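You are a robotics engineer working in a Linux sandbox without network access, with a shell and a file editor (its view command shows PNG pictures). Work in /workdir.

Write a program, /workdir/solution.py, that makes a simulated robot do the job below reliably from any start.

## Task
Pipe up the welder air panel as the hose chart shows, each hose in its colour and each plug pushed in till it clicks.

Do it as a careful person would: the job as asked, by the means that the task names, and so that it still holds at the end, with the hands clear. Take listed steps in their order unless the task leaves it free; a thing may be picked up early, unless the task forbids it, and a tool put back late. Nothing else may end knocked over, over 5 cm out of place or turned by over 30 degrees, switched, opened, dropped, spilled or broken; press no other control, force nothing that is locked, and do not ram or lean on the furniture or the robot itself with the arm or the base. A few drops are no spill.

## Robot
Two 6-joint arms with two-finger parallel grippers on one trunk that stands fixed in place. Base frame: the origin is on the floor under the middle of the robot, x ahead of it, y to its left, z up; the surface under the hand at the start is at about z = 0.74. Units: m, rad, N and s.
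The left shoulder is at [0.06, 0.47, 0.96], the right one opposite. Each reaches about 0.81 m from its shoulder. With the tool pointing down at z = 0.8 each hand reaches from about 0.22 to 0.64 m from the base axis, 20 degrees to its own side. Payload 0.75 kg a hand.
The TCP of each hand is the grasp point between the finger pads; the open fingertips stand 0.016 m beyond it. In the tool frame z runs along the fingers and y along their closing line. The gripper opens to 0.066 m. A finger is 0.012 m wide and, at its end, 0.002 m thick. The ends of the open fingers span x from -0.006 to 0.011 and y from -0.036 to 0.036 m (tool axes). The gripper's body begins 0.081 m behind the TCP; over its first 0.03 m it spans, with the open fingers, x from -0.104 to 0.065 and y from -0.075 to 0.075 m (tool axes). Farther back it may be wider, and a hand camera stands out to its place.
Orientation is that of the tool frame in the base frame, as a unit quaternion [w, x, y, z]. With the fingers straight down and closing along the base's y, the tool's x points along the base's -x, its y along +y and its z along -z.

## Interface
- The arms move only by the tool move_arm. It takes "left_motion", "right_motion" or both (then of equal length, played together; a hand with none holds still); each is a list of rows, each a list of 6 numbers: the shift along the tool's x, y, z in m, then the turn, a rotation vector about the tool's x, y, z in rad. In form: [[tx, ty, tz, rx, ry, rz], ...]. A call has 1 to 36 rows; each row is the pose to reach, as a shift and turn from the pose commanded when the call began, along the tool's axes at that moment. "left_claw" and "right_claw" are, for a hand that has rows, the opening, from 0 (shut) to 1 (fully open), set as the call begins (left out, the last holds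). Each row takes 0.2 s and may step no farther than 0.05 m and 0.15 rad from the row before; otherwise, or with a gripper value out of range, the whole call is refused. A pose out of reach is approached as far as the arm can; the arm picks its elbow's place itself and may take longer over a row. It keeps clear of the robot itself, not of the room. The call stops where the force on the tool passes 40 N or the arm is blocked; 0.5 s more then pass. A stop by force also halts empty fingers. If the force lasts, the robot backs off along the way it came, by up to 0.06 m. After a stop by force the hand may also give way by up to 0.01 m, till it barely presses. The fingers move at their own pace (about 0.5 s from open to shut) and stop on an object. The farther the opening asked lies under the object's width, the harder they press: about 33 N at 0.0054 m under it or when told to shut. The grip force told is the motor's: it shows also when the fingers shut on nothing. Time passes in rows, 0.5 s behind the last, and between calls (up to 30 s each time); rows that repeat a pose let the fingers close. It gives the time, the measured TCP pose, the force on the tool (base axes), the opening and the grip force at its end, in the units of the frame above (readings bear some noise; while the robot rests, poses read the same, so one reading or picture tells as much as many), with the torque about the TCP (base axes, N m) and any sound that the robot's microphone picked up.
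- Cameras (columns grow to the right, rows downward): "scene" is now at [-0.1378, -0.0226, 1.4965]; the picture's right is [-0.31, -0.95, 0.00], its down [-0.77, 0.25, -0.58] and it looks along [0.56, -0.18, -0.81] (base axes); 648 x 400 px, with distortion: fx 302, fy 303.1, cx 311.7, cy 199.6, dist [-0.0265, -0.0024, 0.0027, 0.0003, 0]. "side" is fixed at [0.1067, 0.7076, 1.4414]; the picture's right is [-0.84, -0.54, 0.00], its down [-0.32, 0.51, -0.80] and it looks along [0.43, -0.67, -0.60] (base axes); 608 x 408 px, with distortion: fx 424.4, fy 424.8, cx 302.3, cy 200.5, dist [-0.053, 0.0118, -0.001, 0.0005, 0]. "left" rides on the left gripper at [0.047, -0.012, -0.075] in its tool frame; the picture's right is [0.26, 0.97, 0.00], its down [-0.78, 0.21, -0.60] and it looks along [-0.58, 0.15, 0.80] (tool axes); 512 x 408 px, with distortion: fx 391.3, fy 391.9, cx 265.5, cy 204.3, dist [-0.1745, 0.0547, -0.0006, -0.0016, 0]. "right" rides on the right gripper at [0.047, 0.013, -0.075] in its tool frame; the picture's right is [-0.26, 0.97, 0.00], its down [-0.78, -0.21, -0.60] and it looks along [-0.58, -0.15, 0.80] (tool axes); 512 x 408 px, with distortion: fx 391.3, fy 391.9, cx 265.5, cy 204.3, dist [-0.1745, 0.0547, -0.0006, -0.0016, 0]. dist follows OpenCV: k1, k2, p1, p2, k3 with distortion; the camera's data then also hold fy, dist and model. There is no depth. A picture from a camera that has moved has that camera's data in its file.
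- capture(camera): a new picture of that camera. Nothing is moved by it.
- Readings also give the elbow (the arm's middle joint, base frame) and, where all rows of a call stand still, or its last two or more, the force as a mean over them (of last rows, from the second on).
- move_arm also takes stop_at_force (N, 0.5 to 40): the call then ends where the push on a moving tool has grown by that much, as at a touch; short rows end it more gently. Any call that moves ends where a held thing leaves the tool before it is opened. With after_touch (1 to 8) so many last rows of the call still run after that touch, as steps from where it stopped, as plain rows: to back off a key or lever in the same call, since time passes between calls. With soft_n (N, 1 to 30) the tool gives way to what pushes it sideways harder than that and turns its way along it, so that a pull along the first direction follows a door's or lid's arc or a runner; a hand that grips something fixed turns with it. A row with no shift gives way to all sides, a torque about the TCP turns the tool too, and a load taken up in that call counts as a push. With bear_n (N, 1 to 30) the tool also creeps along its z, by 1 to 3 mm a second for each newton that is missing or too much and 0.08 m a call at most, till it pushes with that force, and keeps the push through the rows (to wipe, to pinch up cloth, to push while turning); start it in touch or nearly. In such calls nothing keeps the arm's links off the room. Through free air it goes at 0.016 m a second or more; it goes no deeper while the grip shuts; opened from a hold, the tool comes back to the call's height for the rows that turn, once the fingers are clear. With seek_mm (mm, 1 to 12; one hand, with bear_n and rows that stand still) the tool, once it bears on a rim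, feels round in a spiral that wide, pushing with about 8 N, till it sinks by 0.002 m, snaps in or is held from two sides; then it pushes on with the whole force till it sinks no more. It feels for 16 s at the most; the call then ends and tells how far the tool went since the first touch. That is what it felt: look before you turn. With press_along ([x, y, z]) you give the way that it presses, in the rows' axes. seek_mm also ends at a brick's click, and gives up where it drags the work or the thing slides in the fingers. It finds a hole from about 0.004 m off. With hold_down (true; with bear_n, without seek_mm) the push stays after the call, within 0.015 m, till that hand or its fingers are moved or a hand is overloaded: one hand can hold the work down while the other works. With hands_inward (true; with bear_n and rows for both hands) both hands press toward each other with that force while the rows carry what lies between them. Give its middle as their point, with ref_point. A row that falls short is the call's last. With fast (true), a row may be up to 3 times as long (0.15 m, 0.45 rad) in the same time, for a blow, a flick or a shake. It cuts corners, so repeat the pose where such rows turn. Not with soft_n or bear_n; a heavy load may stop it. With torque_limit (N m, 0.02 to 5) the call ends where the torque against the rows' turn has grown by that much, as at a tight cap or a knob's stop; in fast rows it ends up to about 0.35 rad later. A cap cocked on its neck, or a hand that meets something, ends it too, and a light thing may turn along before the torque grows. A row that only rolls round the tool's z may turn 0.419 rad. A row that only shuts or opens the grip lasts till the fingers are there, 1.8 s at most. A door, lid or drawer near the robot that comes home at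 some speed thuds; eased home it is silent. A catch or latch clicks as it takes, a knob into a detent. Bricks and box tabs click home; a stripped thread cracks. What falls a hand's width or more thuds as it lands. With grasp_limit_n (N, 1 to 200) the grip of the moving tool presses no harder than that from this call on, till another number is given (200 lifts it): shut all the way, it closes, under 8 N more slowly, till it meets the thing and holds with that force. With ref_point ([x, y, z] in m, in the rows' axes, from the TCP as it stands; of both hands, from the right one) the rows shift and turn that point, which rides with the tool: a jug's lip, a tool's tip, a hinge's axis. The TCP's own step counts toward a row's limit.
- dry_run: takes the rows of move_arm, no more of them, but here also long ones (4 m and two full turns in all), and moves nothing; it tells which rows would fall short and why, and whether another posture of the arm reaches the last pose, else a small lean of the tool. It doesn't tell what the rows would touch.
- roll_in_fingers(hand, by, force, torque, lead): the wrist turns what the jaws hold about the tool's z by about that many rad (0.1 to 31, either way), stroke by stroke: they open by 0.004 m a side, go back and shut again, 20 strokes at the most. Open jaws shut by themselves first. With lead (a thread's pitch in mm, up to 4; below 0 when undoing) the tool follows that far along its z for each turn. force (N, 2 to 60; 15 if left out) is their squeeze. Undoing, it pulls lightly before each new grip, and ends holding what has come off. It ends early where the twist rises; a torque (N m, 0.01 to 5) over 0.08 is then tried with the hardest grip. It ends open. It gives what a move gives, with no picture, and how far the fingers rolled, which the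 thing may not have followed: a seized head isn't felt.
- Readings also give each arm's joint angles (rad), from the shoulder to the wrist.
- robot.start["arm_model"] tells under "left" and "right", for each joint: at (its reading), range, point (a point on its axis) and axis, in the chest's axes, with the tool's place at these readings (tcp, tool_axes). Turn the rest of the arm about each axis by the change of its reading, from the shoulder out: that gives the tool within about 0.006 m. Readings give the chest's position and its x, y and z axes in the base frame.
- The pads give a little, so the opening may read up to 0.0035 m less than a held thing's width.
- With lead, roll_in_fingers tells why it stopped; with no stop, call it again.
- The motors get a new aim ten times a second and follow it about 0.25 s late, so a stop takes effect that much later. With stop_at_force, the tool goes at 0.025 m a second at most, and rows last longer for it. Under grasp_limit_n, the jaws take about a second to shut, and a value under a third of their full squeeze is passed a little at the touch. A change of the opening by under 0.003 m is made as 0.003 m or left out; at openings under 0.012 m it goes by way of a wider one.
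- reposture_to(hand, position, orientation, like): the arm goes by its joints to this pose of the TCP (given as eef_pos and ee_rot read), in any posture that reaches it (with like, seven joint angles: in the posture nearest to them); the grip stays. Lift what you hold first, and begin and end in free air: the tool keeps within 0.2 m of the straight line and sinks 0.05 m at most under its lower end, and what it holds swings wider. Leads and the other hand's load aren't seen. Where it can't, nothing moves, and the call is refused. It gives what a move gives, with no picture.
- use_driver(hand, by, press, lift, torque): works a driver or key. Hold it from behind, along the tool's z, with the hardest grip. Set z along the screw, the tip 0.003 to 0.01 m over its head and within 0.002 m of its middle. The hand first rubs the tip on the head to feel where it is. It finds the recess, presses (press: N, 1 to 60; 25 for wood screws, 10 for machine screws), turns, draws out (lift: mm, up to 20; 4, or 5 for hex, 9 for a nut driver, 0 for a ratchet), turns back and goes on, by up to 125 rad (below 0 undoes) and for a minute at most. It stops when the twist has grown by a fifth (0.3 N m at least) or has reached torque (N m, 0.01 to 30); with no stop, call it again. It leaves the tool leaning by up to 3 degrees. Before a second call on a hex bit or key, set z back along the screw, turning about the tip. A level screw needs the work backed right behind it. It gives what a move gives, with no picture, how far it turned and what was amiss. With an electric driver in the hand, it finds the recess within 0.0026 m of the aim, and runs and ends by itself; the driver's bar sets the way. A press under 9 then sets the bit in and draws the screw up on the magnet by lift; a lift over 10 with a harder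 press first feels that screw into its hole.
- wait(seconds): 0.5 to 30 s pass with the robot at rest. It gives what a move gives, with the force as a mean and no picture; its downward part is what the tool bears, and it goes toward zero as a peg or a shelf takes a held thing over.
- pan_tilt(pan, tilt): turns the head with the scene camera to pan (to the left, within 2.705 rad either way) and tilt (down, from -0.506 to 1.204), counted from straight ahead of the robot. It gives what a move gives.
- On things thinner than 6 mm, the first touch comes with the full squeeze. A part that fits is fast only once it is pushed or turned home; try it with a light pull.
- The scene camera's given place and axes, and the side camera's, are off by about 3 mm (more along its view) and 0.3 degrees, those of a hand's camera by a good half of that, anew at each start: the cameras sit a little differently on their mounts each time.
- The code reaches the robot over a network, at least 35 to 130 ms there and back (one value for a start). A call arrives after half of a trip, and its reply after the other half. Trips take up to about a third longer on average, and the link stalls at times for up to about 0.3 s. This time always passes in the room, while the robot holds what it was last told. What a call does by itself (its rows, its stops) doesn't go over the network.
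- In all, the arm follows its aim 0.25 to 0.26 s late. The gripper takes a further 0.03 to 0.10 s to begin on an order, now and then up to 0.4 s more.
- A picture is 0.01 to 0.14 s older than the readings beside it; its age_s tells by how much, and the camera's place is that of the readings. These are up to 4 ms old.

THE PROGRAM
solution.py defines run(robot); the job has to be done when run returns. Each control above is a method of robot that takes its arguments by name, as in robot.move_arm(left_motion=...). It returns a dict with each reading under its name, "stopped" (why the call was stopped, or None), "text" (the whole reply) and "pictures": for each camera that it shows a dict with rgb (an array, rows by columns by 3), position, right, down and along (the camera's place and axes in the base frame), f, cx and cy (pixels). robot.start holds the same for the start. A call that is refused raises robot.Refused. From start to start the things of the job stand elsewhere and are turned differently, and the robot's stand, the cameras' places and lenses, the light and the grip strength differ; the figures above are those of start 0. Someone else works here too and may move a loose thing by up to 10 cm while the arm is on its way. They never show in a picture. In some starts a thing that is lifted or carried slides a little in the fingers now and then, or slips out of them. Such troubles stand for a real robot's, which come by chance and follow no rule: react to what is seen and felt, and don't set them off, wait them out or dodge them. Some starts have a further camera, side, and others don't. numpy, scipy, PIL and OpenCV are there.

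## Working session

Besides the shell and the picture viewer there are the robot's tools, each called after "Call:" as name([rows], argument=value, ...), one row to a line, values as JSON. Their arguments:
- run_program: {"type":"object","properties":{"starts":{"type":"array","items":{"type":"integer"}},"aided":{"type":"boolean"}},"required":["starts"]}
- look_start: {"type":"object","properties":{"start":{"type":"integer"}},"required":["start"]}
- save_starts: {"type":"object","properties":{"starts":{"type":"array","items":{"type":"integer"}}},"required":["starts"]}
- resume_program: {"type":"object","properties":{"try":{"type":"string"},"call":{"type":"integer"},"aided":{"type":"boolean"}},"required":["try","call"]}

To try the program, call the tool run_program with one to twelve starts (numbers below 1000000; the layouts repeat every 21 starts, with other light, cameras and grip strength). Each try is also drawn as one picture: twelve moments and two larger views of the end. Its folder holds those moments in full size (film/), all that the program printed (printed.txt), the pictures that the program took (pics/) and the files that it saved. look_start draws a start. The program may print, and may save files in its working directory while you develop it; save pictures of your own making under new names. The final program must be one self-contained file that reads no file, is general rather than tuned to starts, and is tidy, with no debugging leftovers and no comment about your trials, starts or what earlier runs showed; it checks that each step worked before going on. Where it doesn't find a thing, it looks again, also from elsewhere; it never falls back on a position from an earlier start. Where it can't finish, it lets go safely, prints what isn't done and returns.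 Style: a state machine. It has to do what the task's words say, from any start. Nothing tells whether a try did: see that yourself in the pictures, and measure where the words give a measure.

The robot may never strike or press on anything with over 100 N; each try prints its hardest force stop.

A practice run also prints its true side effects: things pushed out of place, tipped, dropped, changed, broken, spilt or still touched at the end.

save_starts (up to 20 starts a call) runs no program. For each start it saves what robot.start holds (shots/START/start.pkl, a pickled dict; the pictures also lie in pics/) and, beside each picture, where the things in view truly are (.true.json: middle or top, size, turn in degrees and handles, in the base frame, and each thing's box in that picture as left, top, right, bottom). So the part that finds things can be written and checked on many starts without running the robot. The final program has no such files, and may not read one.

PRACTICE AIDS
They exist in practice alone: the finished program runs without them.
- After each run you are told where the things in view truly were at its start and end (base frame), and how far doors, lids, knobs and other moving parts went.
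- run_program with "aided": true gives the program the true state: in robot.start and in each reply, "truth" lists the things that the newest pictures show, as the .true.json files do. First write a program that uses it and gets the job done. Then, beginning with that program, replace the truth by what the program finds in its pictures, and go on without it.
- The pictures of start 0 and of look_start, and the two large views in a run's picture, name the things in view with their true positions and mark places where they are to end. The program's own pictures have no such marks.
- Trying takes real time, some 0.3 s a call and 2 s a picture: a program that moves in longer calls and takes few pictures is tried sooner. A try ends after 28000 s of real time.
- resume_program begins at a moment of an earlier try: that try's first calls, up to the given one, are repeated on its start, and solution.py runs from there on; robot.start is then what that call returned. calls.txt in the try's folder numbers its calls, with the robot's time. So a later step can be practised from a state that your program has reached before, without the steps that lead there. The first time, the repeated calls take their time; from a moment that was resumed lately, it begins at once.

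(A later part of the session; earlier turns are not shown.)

```bash
cd /workdir; ls; ls src dev runs 2>/dev/null; wc -l src/*.py; cat src/a_base.py
```

```text
dev
pics
runs
shots
solution.py
src
start0
dev:
_core.py
ba0.pkl
ba1.pkl
ba5.pkl
e1.py
e2.py
g1.py
g2.py
g3.py
g4.py
g5.py
g6.py
g7.py
g8.py
g9.py
geo.py
k1.py
k2.py
k3.py
k4.py
lib.py
m1.png
m2.png
mont.py
replay.py
show.py
t1.py
t2.py
tail.py
z1.py
z2.py
z3.py
z4.py
z5.py
z6.py
z7.py
z8.py
z9.py

runs:
002_start0
003_start0
003_start1
003_start5
004_start1
004_start13

src:
a_base.py
b_panel.py
b_plug.py
c_arm.py
  212 src/a_base.py
   96 src/b_panel.py
  218 src/b_plug.py
  227 src/c_arm.py
  753 total
"""Pipes up the welder air panel as its hose chart shows.

The head camera finds the panel and reads the chart. The hand cameras find the plugs, and the
blue rings of the ports serve to calibrate each arm's joint readings while it works.
"""
import itertools

import cv2
import numpy as np
from scipy import ndimage
from scipy.linalg import block_diag
from scipy.optimize import least_squares
from scipy.spatial.transform import Rotation

MM = 0.001
UP = np.array([0.0, 0.0, 1.0])
HANDS = ("left", "right")
COLOURS = ("red", "blue", "yellow", "green", "black")

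# The bench and the panel's make: ports per block from left to right, and their spacing.
TABLE_Z = 0.74
BLOCKS = (2, 3, 1, 4, 1, 3, 2)
PORT_PITCH, BLOCK_PITCH, PORT_HEIGHT = 42 * MM, 54 * MM, 52 * MM
RING_RADIUS, RING_INSIDE = 10.5 * MM, 6.05 * MM
PANEL_TOP = 0.14

# A plug, along its axis from the seam between the coloured sleeve and the steel barrel.
PLUG_RADIUS = 8 * MM
BOOT_END, SLEEVE_END, BARREL_END, TIP = -26 * MM, -18 * MM, 12 * MM, 28 * MM

# The hull of one finger in tool axes, with y counted outward from its pad.
FINGER = MM * np.array([[7, 0, 17], [7, 1.5, 17], [-3, 0, 16.5], [-22, 5, -50], [-22, 30, -50],
                        [20, 30, -50], [15, 3, -50]])
FULL_OPENING = 66 * MM


class Trouble(Exception):
    """A step did not work out."""


# ---------------------------------------------------------------- geometry

def unit(v):
    return v / np.maximum(np.linalg.norm(v, axis=-1, keepdims=True), 1e-12)


def turn(vector):
    return cv2.Rodrigues(np.array(vector, float))[0]


def turn_vector(matrix):
    return Rotation.from_matrix(matrix).as_rotvec()


def pose(rotation=np.eye(3), position=(0, 0, 0)):
    result = np.eye(4)
    result[:3, :3], result[:3, 3] = rotation, position
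    return result


def place(frame, points):
    return np.asarray(points, float) @ frame[:3, :3].T + frame[:3, 3]


def shifted(frame, shift):
    return pose(frame[:3, :3], frame[:3, 3] + shift)


def between(first, second, share):
    spin = turn_vector(first[:3, :3].T @ second[:3, :3])
    return pose(first[:3, :3] @ turn(spin * share), first[:3, 3] + share * (second - first)[:3, 3])


def heading(yaw, pitch=0.0):
    yaw, pitch = np.broadcast_arrays(yaw, pitch)
    return np.stack([np.cos(yaw) * np.cos(pitch), np.sin(yaw) * np.cos(pitch), np.sin(pitch)], -1)


def upright(axis):
    """The axes (forward, left, up) of a thing that points along axis."""
    left = unit(np.cross(UP, axis))
    return np.column_stack([axis, left, np.cross(axis, left)])


def sample(image, pixels):
    """Bilinear samples of an image at pixels of any shape (..., 2)."""
    flat = pixels.reshape(-1, 2).astype(np.float32)
    count = len(flat)
    grid = np.resize(flat, (count // 512 + 1, 512, 2))
    values = cv2.remap(image, grid, None, cv2.INTER_LINEAR, borderMode=cv2.BORDER_REPLICATE)
    return values.reshape((-1,) + image.shape[2:])[:count].reshape(pixels.shape[:-1] + image.shape[2:])


class Plug:
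    """Where a plug is: its seam and the way that it points."""

    def __init__(self, colour, seam, axis, score=0.0):
        self.colour, self.seam, self.axis, self.score = colour, np.array(seam), unit(np.array(axis)), score

    def at(self, along):
        return self.seam + along * self.axis

    def axes(self):
        """Its axes (forward, left, up), with left as near to y as can be."""
        up = unit(np.cross(self.axis, [0, 1, 0]))
        return np.column_stack([self.axis, np.cross(up, self.axis), up])

    def moved(self, frame):
        return Plug(self.colour, place(frame, self.seam), frame[:3, :3] @ self.axis, self.score)


class Panel:
    """The row of ports; its frame has x into the ports, y to the left and z up."""

    STEPS = [step for size in BLOCKS for step in [BLOCK_PITCH] + [PORT_PITCH] * (size - 1)]
    SIDEWAYS = np.cumsum(STEPS).mean() - np.cumsum(STEPS)

    def __init__(self, x, y, yaw, z):
        self.frame = pose(turn(UP * yaw), (x, y, z))
        self.inward, self.left = self.frame[:3, 0], self.frame[:3, 1]
        self.middle = self.frame[:3, 3]
        self.ports = self.middle + self.SIDEWAYS[:, None] * self.left

    def local(self, points):
        return (points - self.middle) @ self.frame[:3, :3]


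# ---------------------------------------------------------------- pictures

class View:
    """A picture, its camera, and per colour a map of how much each pixel has it."""

    def __init__(self, picture):
        self.rgb = np.asarray(picture["rgb"], np.float32) / 255
        self.smooth = cv2.GaussianBlur(self.rgb, (0, 0), 0.6)
        axes = np.column_stack([picture["right"], picture["down"], picture["along"]])
        self.frame = pose(Rotation.from_matrix(axes).as_matrix(), picture["position"])
        self.focal = np.array([picture["f"], picture.get("fy", picture["f"])], float)
        self.centre = np.array([picture["cx"], picture["cy"]], float)
        self.lens = np.array(picture.get("dist", np.zeros(5)), float)
        self.size = np.array(self.rgb.shape[1::-1])
        self.open = np.ones(self.rgb.shape[:2], np.float32)
        self.open[[0, 1, -2, -1]] = self.open[:, [0, 1, -2, -1]] = 0
        self.maps = {}

    @property
    def eye(self):
        return self.frame[:3, 3]

    def distort(self, x, y):
        k1, k2, p1, p2, k3 = self.lens
        r2 = np.minimum(x * x + y * y, 2.0)
        scale = 1 + r2 * (k1 + r2 * (k2 + r2 * k3))
        return (x * scale + 2 * p1 * x * y + p2 * (r2 + 2 * x * x),
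                y * scale + p1 * (r2 + 2 * y * y) + 2 * p2 * x * y)

    def project(self, points, frame=None):
        frame = self.frame if frame is None else frame
        seen = (points - frame[:3, 3]) @ frame[:3, :3]
        depth = np.maximum(seen[..., 2], 1e-3)
        x, y = np.clip(seen[..., 0] / depth, -3, 3), np.clip(seen[..., 1] / depth, -3, 3)
        return np.stack(self.distort(x, y), -1) * self.focal + self.centre

    def rays(self, pixels):
        wanted = (np.asarray(pixels, float) - self.centre) / self.focal
        ideal = wanted.copy()
        for _ in range(8):
            ideal += wanted - np.stack(self.distort(ideal[..., 0], ideal[..., 1]), -1)
        return unit(np.concatenate([ideal, np.ones_like(ideal[..., :1])], -1)) @ self.frame[:3, :3].T

    def on_plane(self, pixels, point, normal):
        rays = self.rays(pixels)
        return self.eye + rays * (((point - self.eye) @ normal) / (rays @ normal))[..., None]

    def visible(self, pixels):
        return sample(self.open, pixels) > 0.99

    def hide(self, points, margin):
        """Blanks out the convex body with these corners, grown by margin pixels."""
        pairs = np.array(list(itertools.combinations(points, 2)))
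        edges = pairs[:, :1] + np.linspace(0, 1, 9)[:, None] * (pairs[:, 1:] - pairs[:, :1])
        hull = cv2.convexHull(self.project(edges.reshape(-1, 3)).astype(np.int32))
        cv2.fillConvexPoly(self.open, hull, 0)
        cv2.polylines(self.open, [hull], True, 0, 2 * margin + 1)

    def colour(self, name):
        """From 0 to 1, how surely each pixel has this hose colour."""
        if name not in self.maps:
            self.maps[name] = np.clip(self.blackness() if name == "black" else self.tint(name), 0, 1).astype(np.float32)
        return self.maps[name]

    def tint(self, name):
        red, green, blue = np.moveaxis(self.smooth, -1, 0)
        lead, low, high = {"red": (red - np.maximum(green, blue), 0.22, 0.52),
                           "blue": (blue - np.maximum(red, green), 0.12, 0.38),
                           "green": (green - np.maximum(red, blue), 0.08, 0.32),
                           "yellow": (np.minimum(red, green) - blue, 0.22, 0.43)}[name]
        return (lead / (self.smooth.max(-1) + 0.03) - low) / (high - low)

    def blackness(self):
        """Dark and grey, unlike a shadow, which has the bench's hue; thin highlights are smoothed over."""
        level = self.smooth.mean(-1)
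        hue = self.smooth / (level[..., None] + 0.03)
        hue -= hue.mean(-1, keepdims=True)
        grey = np.median(hue[level < np.percentile(level, 12)], axis=0)
        tinge = np.linalg.norm(cv2.GaussianBlur(hue, (0, 0), 1.0) - grey, axis=-1)
        width = 1 + 2 * int(PAR[4] * MM * self.focal[0] / max(self.eye[2] - TABLE_Z, 0.1))
        level = cv2.morphologyEx(level, cv2.MORPH_OPEN, cv2.getStructuringElement(cv2.MORPH_ELLIPSE, (width, width)))
        return (PAR[0] - level / np.percentile(level, 88) - PAR[2] * np.maximum(tinge - PAR[3], 0)) / PAR[1]


PAR = [0.62, 0.25, 2, 0.03, 1.5]
```

```bash
cd /workdir; cat src/b_panel.py; cat src/b_plug.py
```

```text
# ---------------------------------------------------------------- the panel

def find_panel(view):
    """The panel's (x, y, yaw, z) from its row of blue rings in a head picture, or None."""
    blue = (view.rgb[..., 2] - view.rgb[..., :2].mean(2)) / (view.rgb.mean(2) + 0.1)
    xs, ys = np.arange(0.3, 0.85, 2 * MM), np.arange(-0.7, 0.7, 2 * MM)
    z = TABLE_Z + PORT_HEIGHT
    plane = np.stack(np.broadcast_arrays(xs[:, None], ys[None], z), -1)
    flat = sample(np.minimum(blue, 0.5), view.project(plane))
    spots = ndimage.gaussian_filter(flat, 3) - ndimage.gaussian_filter(flat, 8)

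    def rings(x, y, yaw):
        x, y, yaw = (np.asarray(value)[..., None] for value in (x, y, yaw))
        cells = np.stack([y + np.cos(yaw) * Panel.SIDEWAYS - ys[0], x - np.sin(yaw) * Panel.SIDEWAYS - xs[0]], -1)
        return sample(spots, cells / (2 * MM))

    best, spans = np.array([0.56, 0.0, 0.0]), np.array([0.16, 0.24, 0.3])
    for counts, cap in (((55, 81, 41), 0.04), ((9, 9, 9), 0.2), ((9, 9, 9), 0.2)):
        grid = np.meshgrid(*[middle + span * np.linspace(-1, 1, n) for middle, span, n in zip(best, spans, counts)])
        score = np.minimum(rings(*grid), cap).sum(-1)
        best = np.array([values.flat[score.argmax()] for values in grid])
        spans = 3 * spans / counts
    return np.append(best, z) if np.sum(rings(*best) > 0.02) >= 13 else None


def spot_rings(view, panel):
    """Blue rings on the panel's face, as (sideways, upward) from its middle."""
    across = panel.local(view.eye)[1] + np.arange(-0.3, 0.3, MM)
    rise = np.arange(-0.06, 0.06, MM)
    pixels = view.project(panel.middle + across[None, :, None] * panel.left + rise[:, None, None] * UP)
    seen = view.visible(pixels).astype(np.float32)
    blue = sample(view.colour("blue"), pixels) * seen
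    radius = np.hypot(*np.mgrid[-16:17, -16:17])
    parts = [(radius > 6.5) & (radius < 9.5), radius < 4.5, (radius > 12) & (radius < 15)]
    kernels = [part.astype(np.float32) / part.sum() for part in parts]
    band, hole, outside = (cv2.filter2D(blue, -1, kernel) / np.maximum(cv2.filter2D(seen, -1, kernel), least)
                           for kernel, least in zip(kernels, (0.6, 0.3, 0.4)))
    score = band - hole - 2 * outside
    rows, columns = np.nonzero((score == ndimage.maximum_filter(score, 21)) & (score > 0.45))
    return np.column_stack([across[columns], rise[rows]])


def measure_ring(view, panel, centre):
    """Fits circles to the outer and inner rim of the ring near centre.

    Gives the ring's middle as (column, row, log of its distance) with the covariance of that, or None.
    """
    angles = np.linspace(0, 2 * np.pi, 48, endpoint=False)
    around = np.column_stack([np.cos(angles), np.sin(angles)])
    face = panel.frame[:3, 1:3].T
    radii = np.arange(2, 15, 0.2) * MM
    pixels = view.project(centre + radii[None, :, None] * (around @ face)[:, None])
    rgb = sample(view.rgb, pixels)
    slope = ndimage.gaussian_filter1d(rgb[..., 2] - rgb[..., :2].mean(-1), 2, axis=1, order=1)
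    share = sample(view.colour("blue"), pixels)
    spokes = np.arange(len(angles))
    points, wanted = [], []
    for radius, sign in ((RING_RADIUS, -1), (RING_INSIDE, 1)):
        rise = sign * slope * (np.roll(share, -6 * sign, 1) > 0.4) * (np.roll(share, 6 * sign, 1) < 0.4)
        rim = (rise * (np.abs(radii - radius) < 3 * MM))[:, 4:-4].argmax(1) + 4
        near = np.maximum(rise[spokes[:, None], rim[:, None] + np.arange(-3, 4)], 0) ** 2
        found = (near[:, 3] > 0) & view.visible(pixels[spokes, rim])
        reach = radii[rim] + 0.2 * MM * (near @ np.arange(-3, 4)) / (near.sum(1) + 1e-12)
        points += list((around * reach[:, None])[found])
        wanted += [radius] * found.sum()
    if len(points) < 24:
        return None
    points, wanted = np.array(points), np.array(wanted)

    middles = np.mgrid[-12:13, -12:13].reshape(2, -1).T * 0.25 * MM
    misses = np.linalg.norm(points[None] - middles[:, None], axis=2) - wanted
    circle = np.append(middles[np.minimum(np.abs(misses), 0.6 * MM).sum(1).argmin()], RING_RADIUS)
    pixel = np.linalg.norm(centre - view.eye) / view.focal[0]
    for limit in (0.8 * MM, 0.5 * MM, 0.3 * MM):
        miss = np.linalg.norm(points - circle[:2], axis=1) - wanted * circle[2] / RING_RADIUS
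        good = np.abs(miss) < limit + 0.5 * pixel
        if good.sum() < 24 or np.sum(good & (wanted == RING_RADIUS)) < 12:
            return None
        slopes = np.column_stack([unit(points - circle[:2]), wanted / RING_RADIUS])[good]
        spread = np.linalg.inv(slopes.T @ slopes + np.diag([0, 0, 1.0]) + 1e-6 * np.eye(3))
        circle += spread @ (slopes.T @ miss[good] + [0, 0, RING_RADIUS - circle[2]])

    def reading(values):
        middle = centre + values[:2] @ face
        return np.append(view.project(middle), np.log(np.linalg.norm(middle - view.eye) * RING_RADIUS / values[2]))

    change = jacobian(reading, circle)
    floor = np.diag([0.4, 0.4, 0.01 + 0.3 * pixel / RING_RADIUS]) ** 2
    return reading(circle), change @ spread @ change.T * pixel ** 2 + floor


def jacobian(function, values, step=1e-5):
    base = function(values)
    return np.column_stack([(function(values + step * axis) - base) / step for axis in np.eye(len(values))])


# ---------------------------------------------------------------- the plugs

def probe_table():
    """Points on and beside a plug as (along, lean, spread, sideways, part).

    A point lies at along + lean * c + spread * |c| on the axis, c being the cotangent of the
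    angle between the axis and the line of sight.
    """
    rows = []
    for side in (-6, -3, 0, 3, 6):
        height = np.sqrt(64 - side ** 2)
        rows += [(-17.5 * (1 - f), height * f, -height * (1 - f), side, 0) for f in (0.1, 0.37, 0.63, 0.9)]
        rows += [(along, height, 0, side, 1) for along in (2, 5.5, 9)]
    for sign in (-1, 1):
        rows += [(along, 0, 0, 10 * sign, 2) for along in (-16, -11, -6, -1)]
        rows += [(along, 0, -3, 7.3 * sign, 3) for along in (-20.5, -24)]
        rows += [(along, 0, -3, 1.2 * sign, 4) for along in (-22, -26, -30)]
    rows = np.array(rows)
    return rows[:, :4].T * MM, rows[:, 4] == np.arange(5)[:, None]


PROBES, PROBE_PARTS = probe_table()

# A plug's radius along its axis, its rims as (along, radius, way out, kind, degrees between points),
# and the stations at which its flanks are sought.
PROFILE = MM * np.array([[-34, -26.1, -26, -18.1, -18, -17, 11.5, 12, 12.1, 20, 22, 25, 27, 28],
                         [3, 3, 3.6, 5, 7, 8, 8, 7.6, 2.8, 2.8, 3.2, 3.1, 2.2, 0]])
RIMS = ((0, 8, 1, "seam", 9), (-17.4, 7.7, -1, "coloured", 10), (11.8, 7.8, 1, "steel", 12),
        (-18, 5.05, 1, "crease", 18), (-26, 3.5, 1, "crease", 24))
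FLANKS = np.array([-30, -27.5, -24.5, -22, -19.5, -15, -12.5, -10, -7.5, -5, -2.5, 2, 4.5, 7, 9.5, 15, 22.5])


def plug_score(view, colour, seams, axes):
    """For each pose, how well the picture shows a plug there: 1 is a perfect match."""
    sight = unit(seams - view.eye)
    cosine = np.clip((sight * axes).sum(-1, keepdims=True), -0.95, 0.95)
    cot = cosine / np.sqrt(1 - cosine ** 2)
    along = PROBES[0] + PROBES[1] * cot + PROBES[2] * np.abs(cot)
    sideways = unit(np.cross(sight, axes))
    pixels = view.project(seams[:, None] + along[..., None] * axes[:, None] + PROBES[3][:, None] * sideways[:, None])
    seen = view.visible(pixels).astype(np.float32)
    unseen = np.array([0.4, 0.6, 0.2, 0.2, 0.7], np.float32)
    counts = PROBE_PARTS.sum(1)
    share = ((sample(view.colour(colour), pixels) * seen) @ PROBE_PARTS.T + ((1 - seen) @ PROBE_PARTS.T) * unseen) / counts
    return share @ [1.0, -0.6, -0.6, -0.25, 0.3] - 0.3


def climb(view, colour, build, values, spans, rounds=4):
    """Searches the parameters of build(values) -> (seams, axes) for the best plug_score."""
    draws = np.random.default_rng(0).uniform(-1, 1, (rounds, 300, len(values)))
    draws[:, 0] = 0
    for k in range(rounds):
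        trials = values + draws[k] * spans * 0.55 ** k
        scores = plug_score(view, colour, *build(trials))
        values = trials[scores.argmax()]
    seams, axes = build(values[None])
    return Plug(colour, seams[0], axes[0], scores.max())


def pierces(starts, ways, sign):
    """Whether rays in a plug's own axes meet its body, ahead of their starts (sign 1) or behind (-1)."""
    steps = sign * np.arange(1, 50) * MM
    points = starts[:, None] + steps[:, None] * ways[:, None]
    radii = np.interp(points[..., 0], *PROFILE, left=0, right=0)
    return (np.hypot(points[..., 1], points[..., 2]) < radii - 0.15 * MM).any(1)


def outline(plug, eye):
    """The edges of a plug that the eye sees.

    Gives points in the plug's own axes, the way across the edge at each, and whether its colour ends there.
    """
    eye = (eye - plug.seam) @ upright(plug.axis)
    forward, near = np.array([1.0, 0, 0]), unit(eye * [0, 1, 1])
    sideways = np.cross(forward, near)
    rows = []
    for along, radius, way, kind, step in RIMS:
        angles = np.radians(np.arange(-180, 180, step))[:, None]
        radial = np.cos(angles) * near + np.sin(angles) * sideways
        points = MM * (along * forward + radius * radial)
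        across = unit(np.cross(np.cross(forward, radial), points - eye))
        across *= way * np.sign(across[:, :1])
        rows += [(point, out, kind) for point, out in zip(points, across) if abs(out[0]) > 0.15]
    for along in FLANKS * MM:
        radius = np.interp(along, *PROFILE)
        cosine = min(radius / np.hypot(*eye[1:]), 1)
        for sign in (-1, 1):
            out = cosine * near + sign * np.sqrt(1 - cosine ** 2) * sideways
            rows.append((along * forward + radius * out, out, "coloured" if along < 0 else "steel"))
    ball = (TIP - 3 * MM) * forward
    ahead = unit(np.cross(sideways, ball - eye))
    for angle in np.radians(np.arange(-75, 76, 15)):
        out = np.cos(angle) * ahead * np.sign(ahead[0]) + np.sin(angle) * sideways
        rows.append((ball + 3 * MM * out, out, "steel"))
    points, across, kinds = (np.array(column) for column in zip(*rows))
    beside = points + 0.5 * MM * across * np.isin(kinds, ("coloured", "steel"))[:, None]
    sight = unit(points - eye)
    free = ~pierces(beside, sight, 1) | np.isin(kinds, ("seam", "crease"))
    kept = free & ~pierces(beside, sight, -1)
    return points[kept], across[kept], np.isin(kinds[kept], ("coloured", "seam"))


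def fit_plug(view, plug, axes, middle, slack, reaches=(2.5, 1.8, 1.2, 0.8)):
    """Fits a plug's outline to the picture's edges; its score tells the share of them that is found.

    The plug is expected at middle, pointing along the first of axes; slack tells how far off it may
    be along the three axes and in its turn about the second and third.
    """
    def build(values):
        return Plug(plug.colour, middle + axes @ values[:3], axes @ heading(values[4], values[3]))

    local = axes.T @ plug.axis
    values = np.append(axes.T @ (plug.seam - middle), [np.arcsin(local[2]), np.arctan2(local[1], local[0])])
    pixel = np.linalg.norm(plug.seam - view.eye) / view.focal[0]
    for reach in reaches:
        now = build(values)
        body, across, coloured = outline(now, view.eye)
        frame = pose(upright(now.axis), now.seam)
        starts = view.project(place(frame, body))
        normals = unit(view.project(place(frame, body + MM * across)) - starts)
        span = reach * MM / pixel + 1
        steps = np.arange(-span - 2, span + 2.01, 0.5)
        pixels = starts[:, None] + steps[:, None] * normals[:, None]
        rgb = ndimage.gaussian_filter1d(sample(view.smooth, pixels), 1.4, axis=1, order=1)
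        strength = np.linalg.norm(rgb, axis=2)
        share = sample(view.colour(plug.colour), pixels)
        drop = np.clip(np.roll(share, 4, 1) - np.roll(share, -4, 1), 0, 0.5) * 2
        strength[coloured] *= (0.1 + drop)[coloured]
        best = (strength * np.exp(-0.5 * (steps / span) ** 2))[:, 4:-4].argmax(1) + 4
        rows = np.arange(len(body))
        peak = strength[rows[:, None], best[:, None] + np.arange(-2, 3)] ** 2
        offsets = steps[best] + 0.5 * (peak @ np.arange(-2, 3)) / (peak.sum(1) + 1e-12)
        seen = view.visible(starts) & view.visible(starts + 3 * normals)
        weights = seen * np.minimum(strength[rows, best] / np.where(coloured, 0.02, 0.012), 1)

        def misses(trial):
            moved = build(trial)
            spin = turn(np.cross(now.axis, moved.axis)) @ frame[:3, :3]
            return ((view.project(moved.seam + body @ spin.T) - starts) * normals).sum(1) - offsets

        slopes, first = jacobian(misses, values), values
        for _ in range(6):
            miss = slopes @ (values - first) - offsets
            trust = weights / (1 + (miss / (0.5 + 0.2 * reach * MM / pixel)) ** 2) ** 2
            pull = 1 / np.array(slack) ** 2 / (1 + (values / slack / 2) ** 2)
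            values = values - np.linalg.solve((slopes.T * trust) @ slopes + np.diag(pull),
                                              slopes.T @ (trust * miss) + pull * values)
    plug = build(values)
    plug.score = np.sum(np.sqrt(weights) / (1 + (miss / (0.8 + 0.15 * MM / pixel)) ** 4)) / max(seen.sum(), 30)
    return plug


def fit_held(view, expected):
    """The plug between the fingers, in tool axes; expected is about where it should be."""
    guess, axes = expected.moved(view.tool), view.tool[:3, :3] @ expected.axes()
    starts = [guess]
    for pitch in np.radians(np.arange(-27, 28, 9)):
        def build(trials):
            return guess.seam + trials @ axes.T, np.tile(axes @ heading(0, pitch), (len(trials), 1))

        starts.append(climb(view, expected.colour, build, np.zeros(3), [10 * MM, 3 * MM, 6 * MM]))
    fits = [fit_plug(view, start, axes, guess.seam, [5 * MM, 1.5 * MM, 3 * MM, 0.15, 0.02]) for start in starts]
    best = max(fits, key=lambda plug: plug.score - 0.15 * np.linalg.norm(plug.axis - guess.axis))
    return best.moved(np.linalg.inv(view.tool))


def sleeve_spots(view, colour):
    """Pixels in the middle of patches of this colour that are about as thick as a sleeve."""
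    inside = ((view.colour(colour) > 0.5) & (view.open > 0)).astype(np.uint8)
    inside = cv2.morphologyEx(inside, cv2.MORPH_CLOSE, np.ones((3, 3), np.uint8))
    depth = cv2.GaussianBlur(cv2.distanceTransform(inside, cv2.DIST_L2, 5), (0, 0), 1.0)
    rows, columns = np.nonzero((depth == ndimage.maximum_filter(depth, 9)) & (depth > 1))
    pixels = np.column_stack([columns, rows]).astype(float)
    sink = -view.rays(pixels)[:, 2]
    distance = (view.eye[2] - TABLE_Z - PLUG_RADIUS) / np.maximum(sink, 1e-3)
    thickness = depth[rows, columns] * distance / view.focal[0]
    kept = []
    for k in np.argsort(-thickness):
        apart = all(np.linalg.norm(pixels[k] - pixels[j]) > 1.2 * depth[rows[j], columns[j]] for j in kept)
        if apart and 3.8 * MM < thickness[k] < 22 * MM and distance[k] < 1.5:
            kept.append(k)
    return pixels[kept]


def find_plugs(view, colour, panel):
    """The loose plugs of this colour that the picture shows on the bench, the surest first."""
    plugs = []
    for pixel in sleeve_spots(view, colour):
        ray = view.rays(pixel)
        ground = view.on_plane(pixel, UP * (TABLE_Z + PLUG_RADIUS), UP)
        if not (-0.45 < panel.local(ground)[0] < 0.02 and abs(ground[1]) < 0.7):
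            continue

        def build(trials):
            axes = heading(trials[:, 3], trials[:, 4])
            middles = ground + np.outer(trials[:, 2] / ray[2], ray) + trials[:, :2] @ np.eye(3)[:2]
            return middles - SLEEVE_END / 2 * axes, axes

        trials = np.array([(dx, dy, 0, yaw, 0) for yaw in np.radians(np.arange(0, 360, 12))
                           for dx in (-3 * MM, 0, 3 * MM) for dy in (-3 * MM, 0, 3 * MM)])
        scores = plug_score(view, colour, *build(trials))
        if scores.max() < 0.3:
            continue
        plug = climb(view, colour, build, trials[scores.argmax()], [4 * MM, 4 * MM, 6 * MM, 0.25, 0.12])
        if plug.score < 0.5:
            continue
        level = unit(plug.axis * [1, 1, 0])
        plug = fit_plug(view, plug, upright(level), np.append(plug.seam[:2], TABLE_Z + PLUG_RADIUS),
                        [0.02, 0.02, 2 * MM, 0.06, 0.3])
        plug.score = 0.5 * (plug_score(view, colour, plug.seam[None], plug.axis[None])[0] + plug.score)
        plugs.append(plug)
    kept = []
    for plug in sorted(plugs, key=lambda plug: -plug.score):
        if plug.score > 0.5 and all(np.linalg.norm(plug.at(-9 * MM) - other.at(-9 * MM)) > 14 * MM for other in kept):
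            kept.append(plug)
    return kept
```

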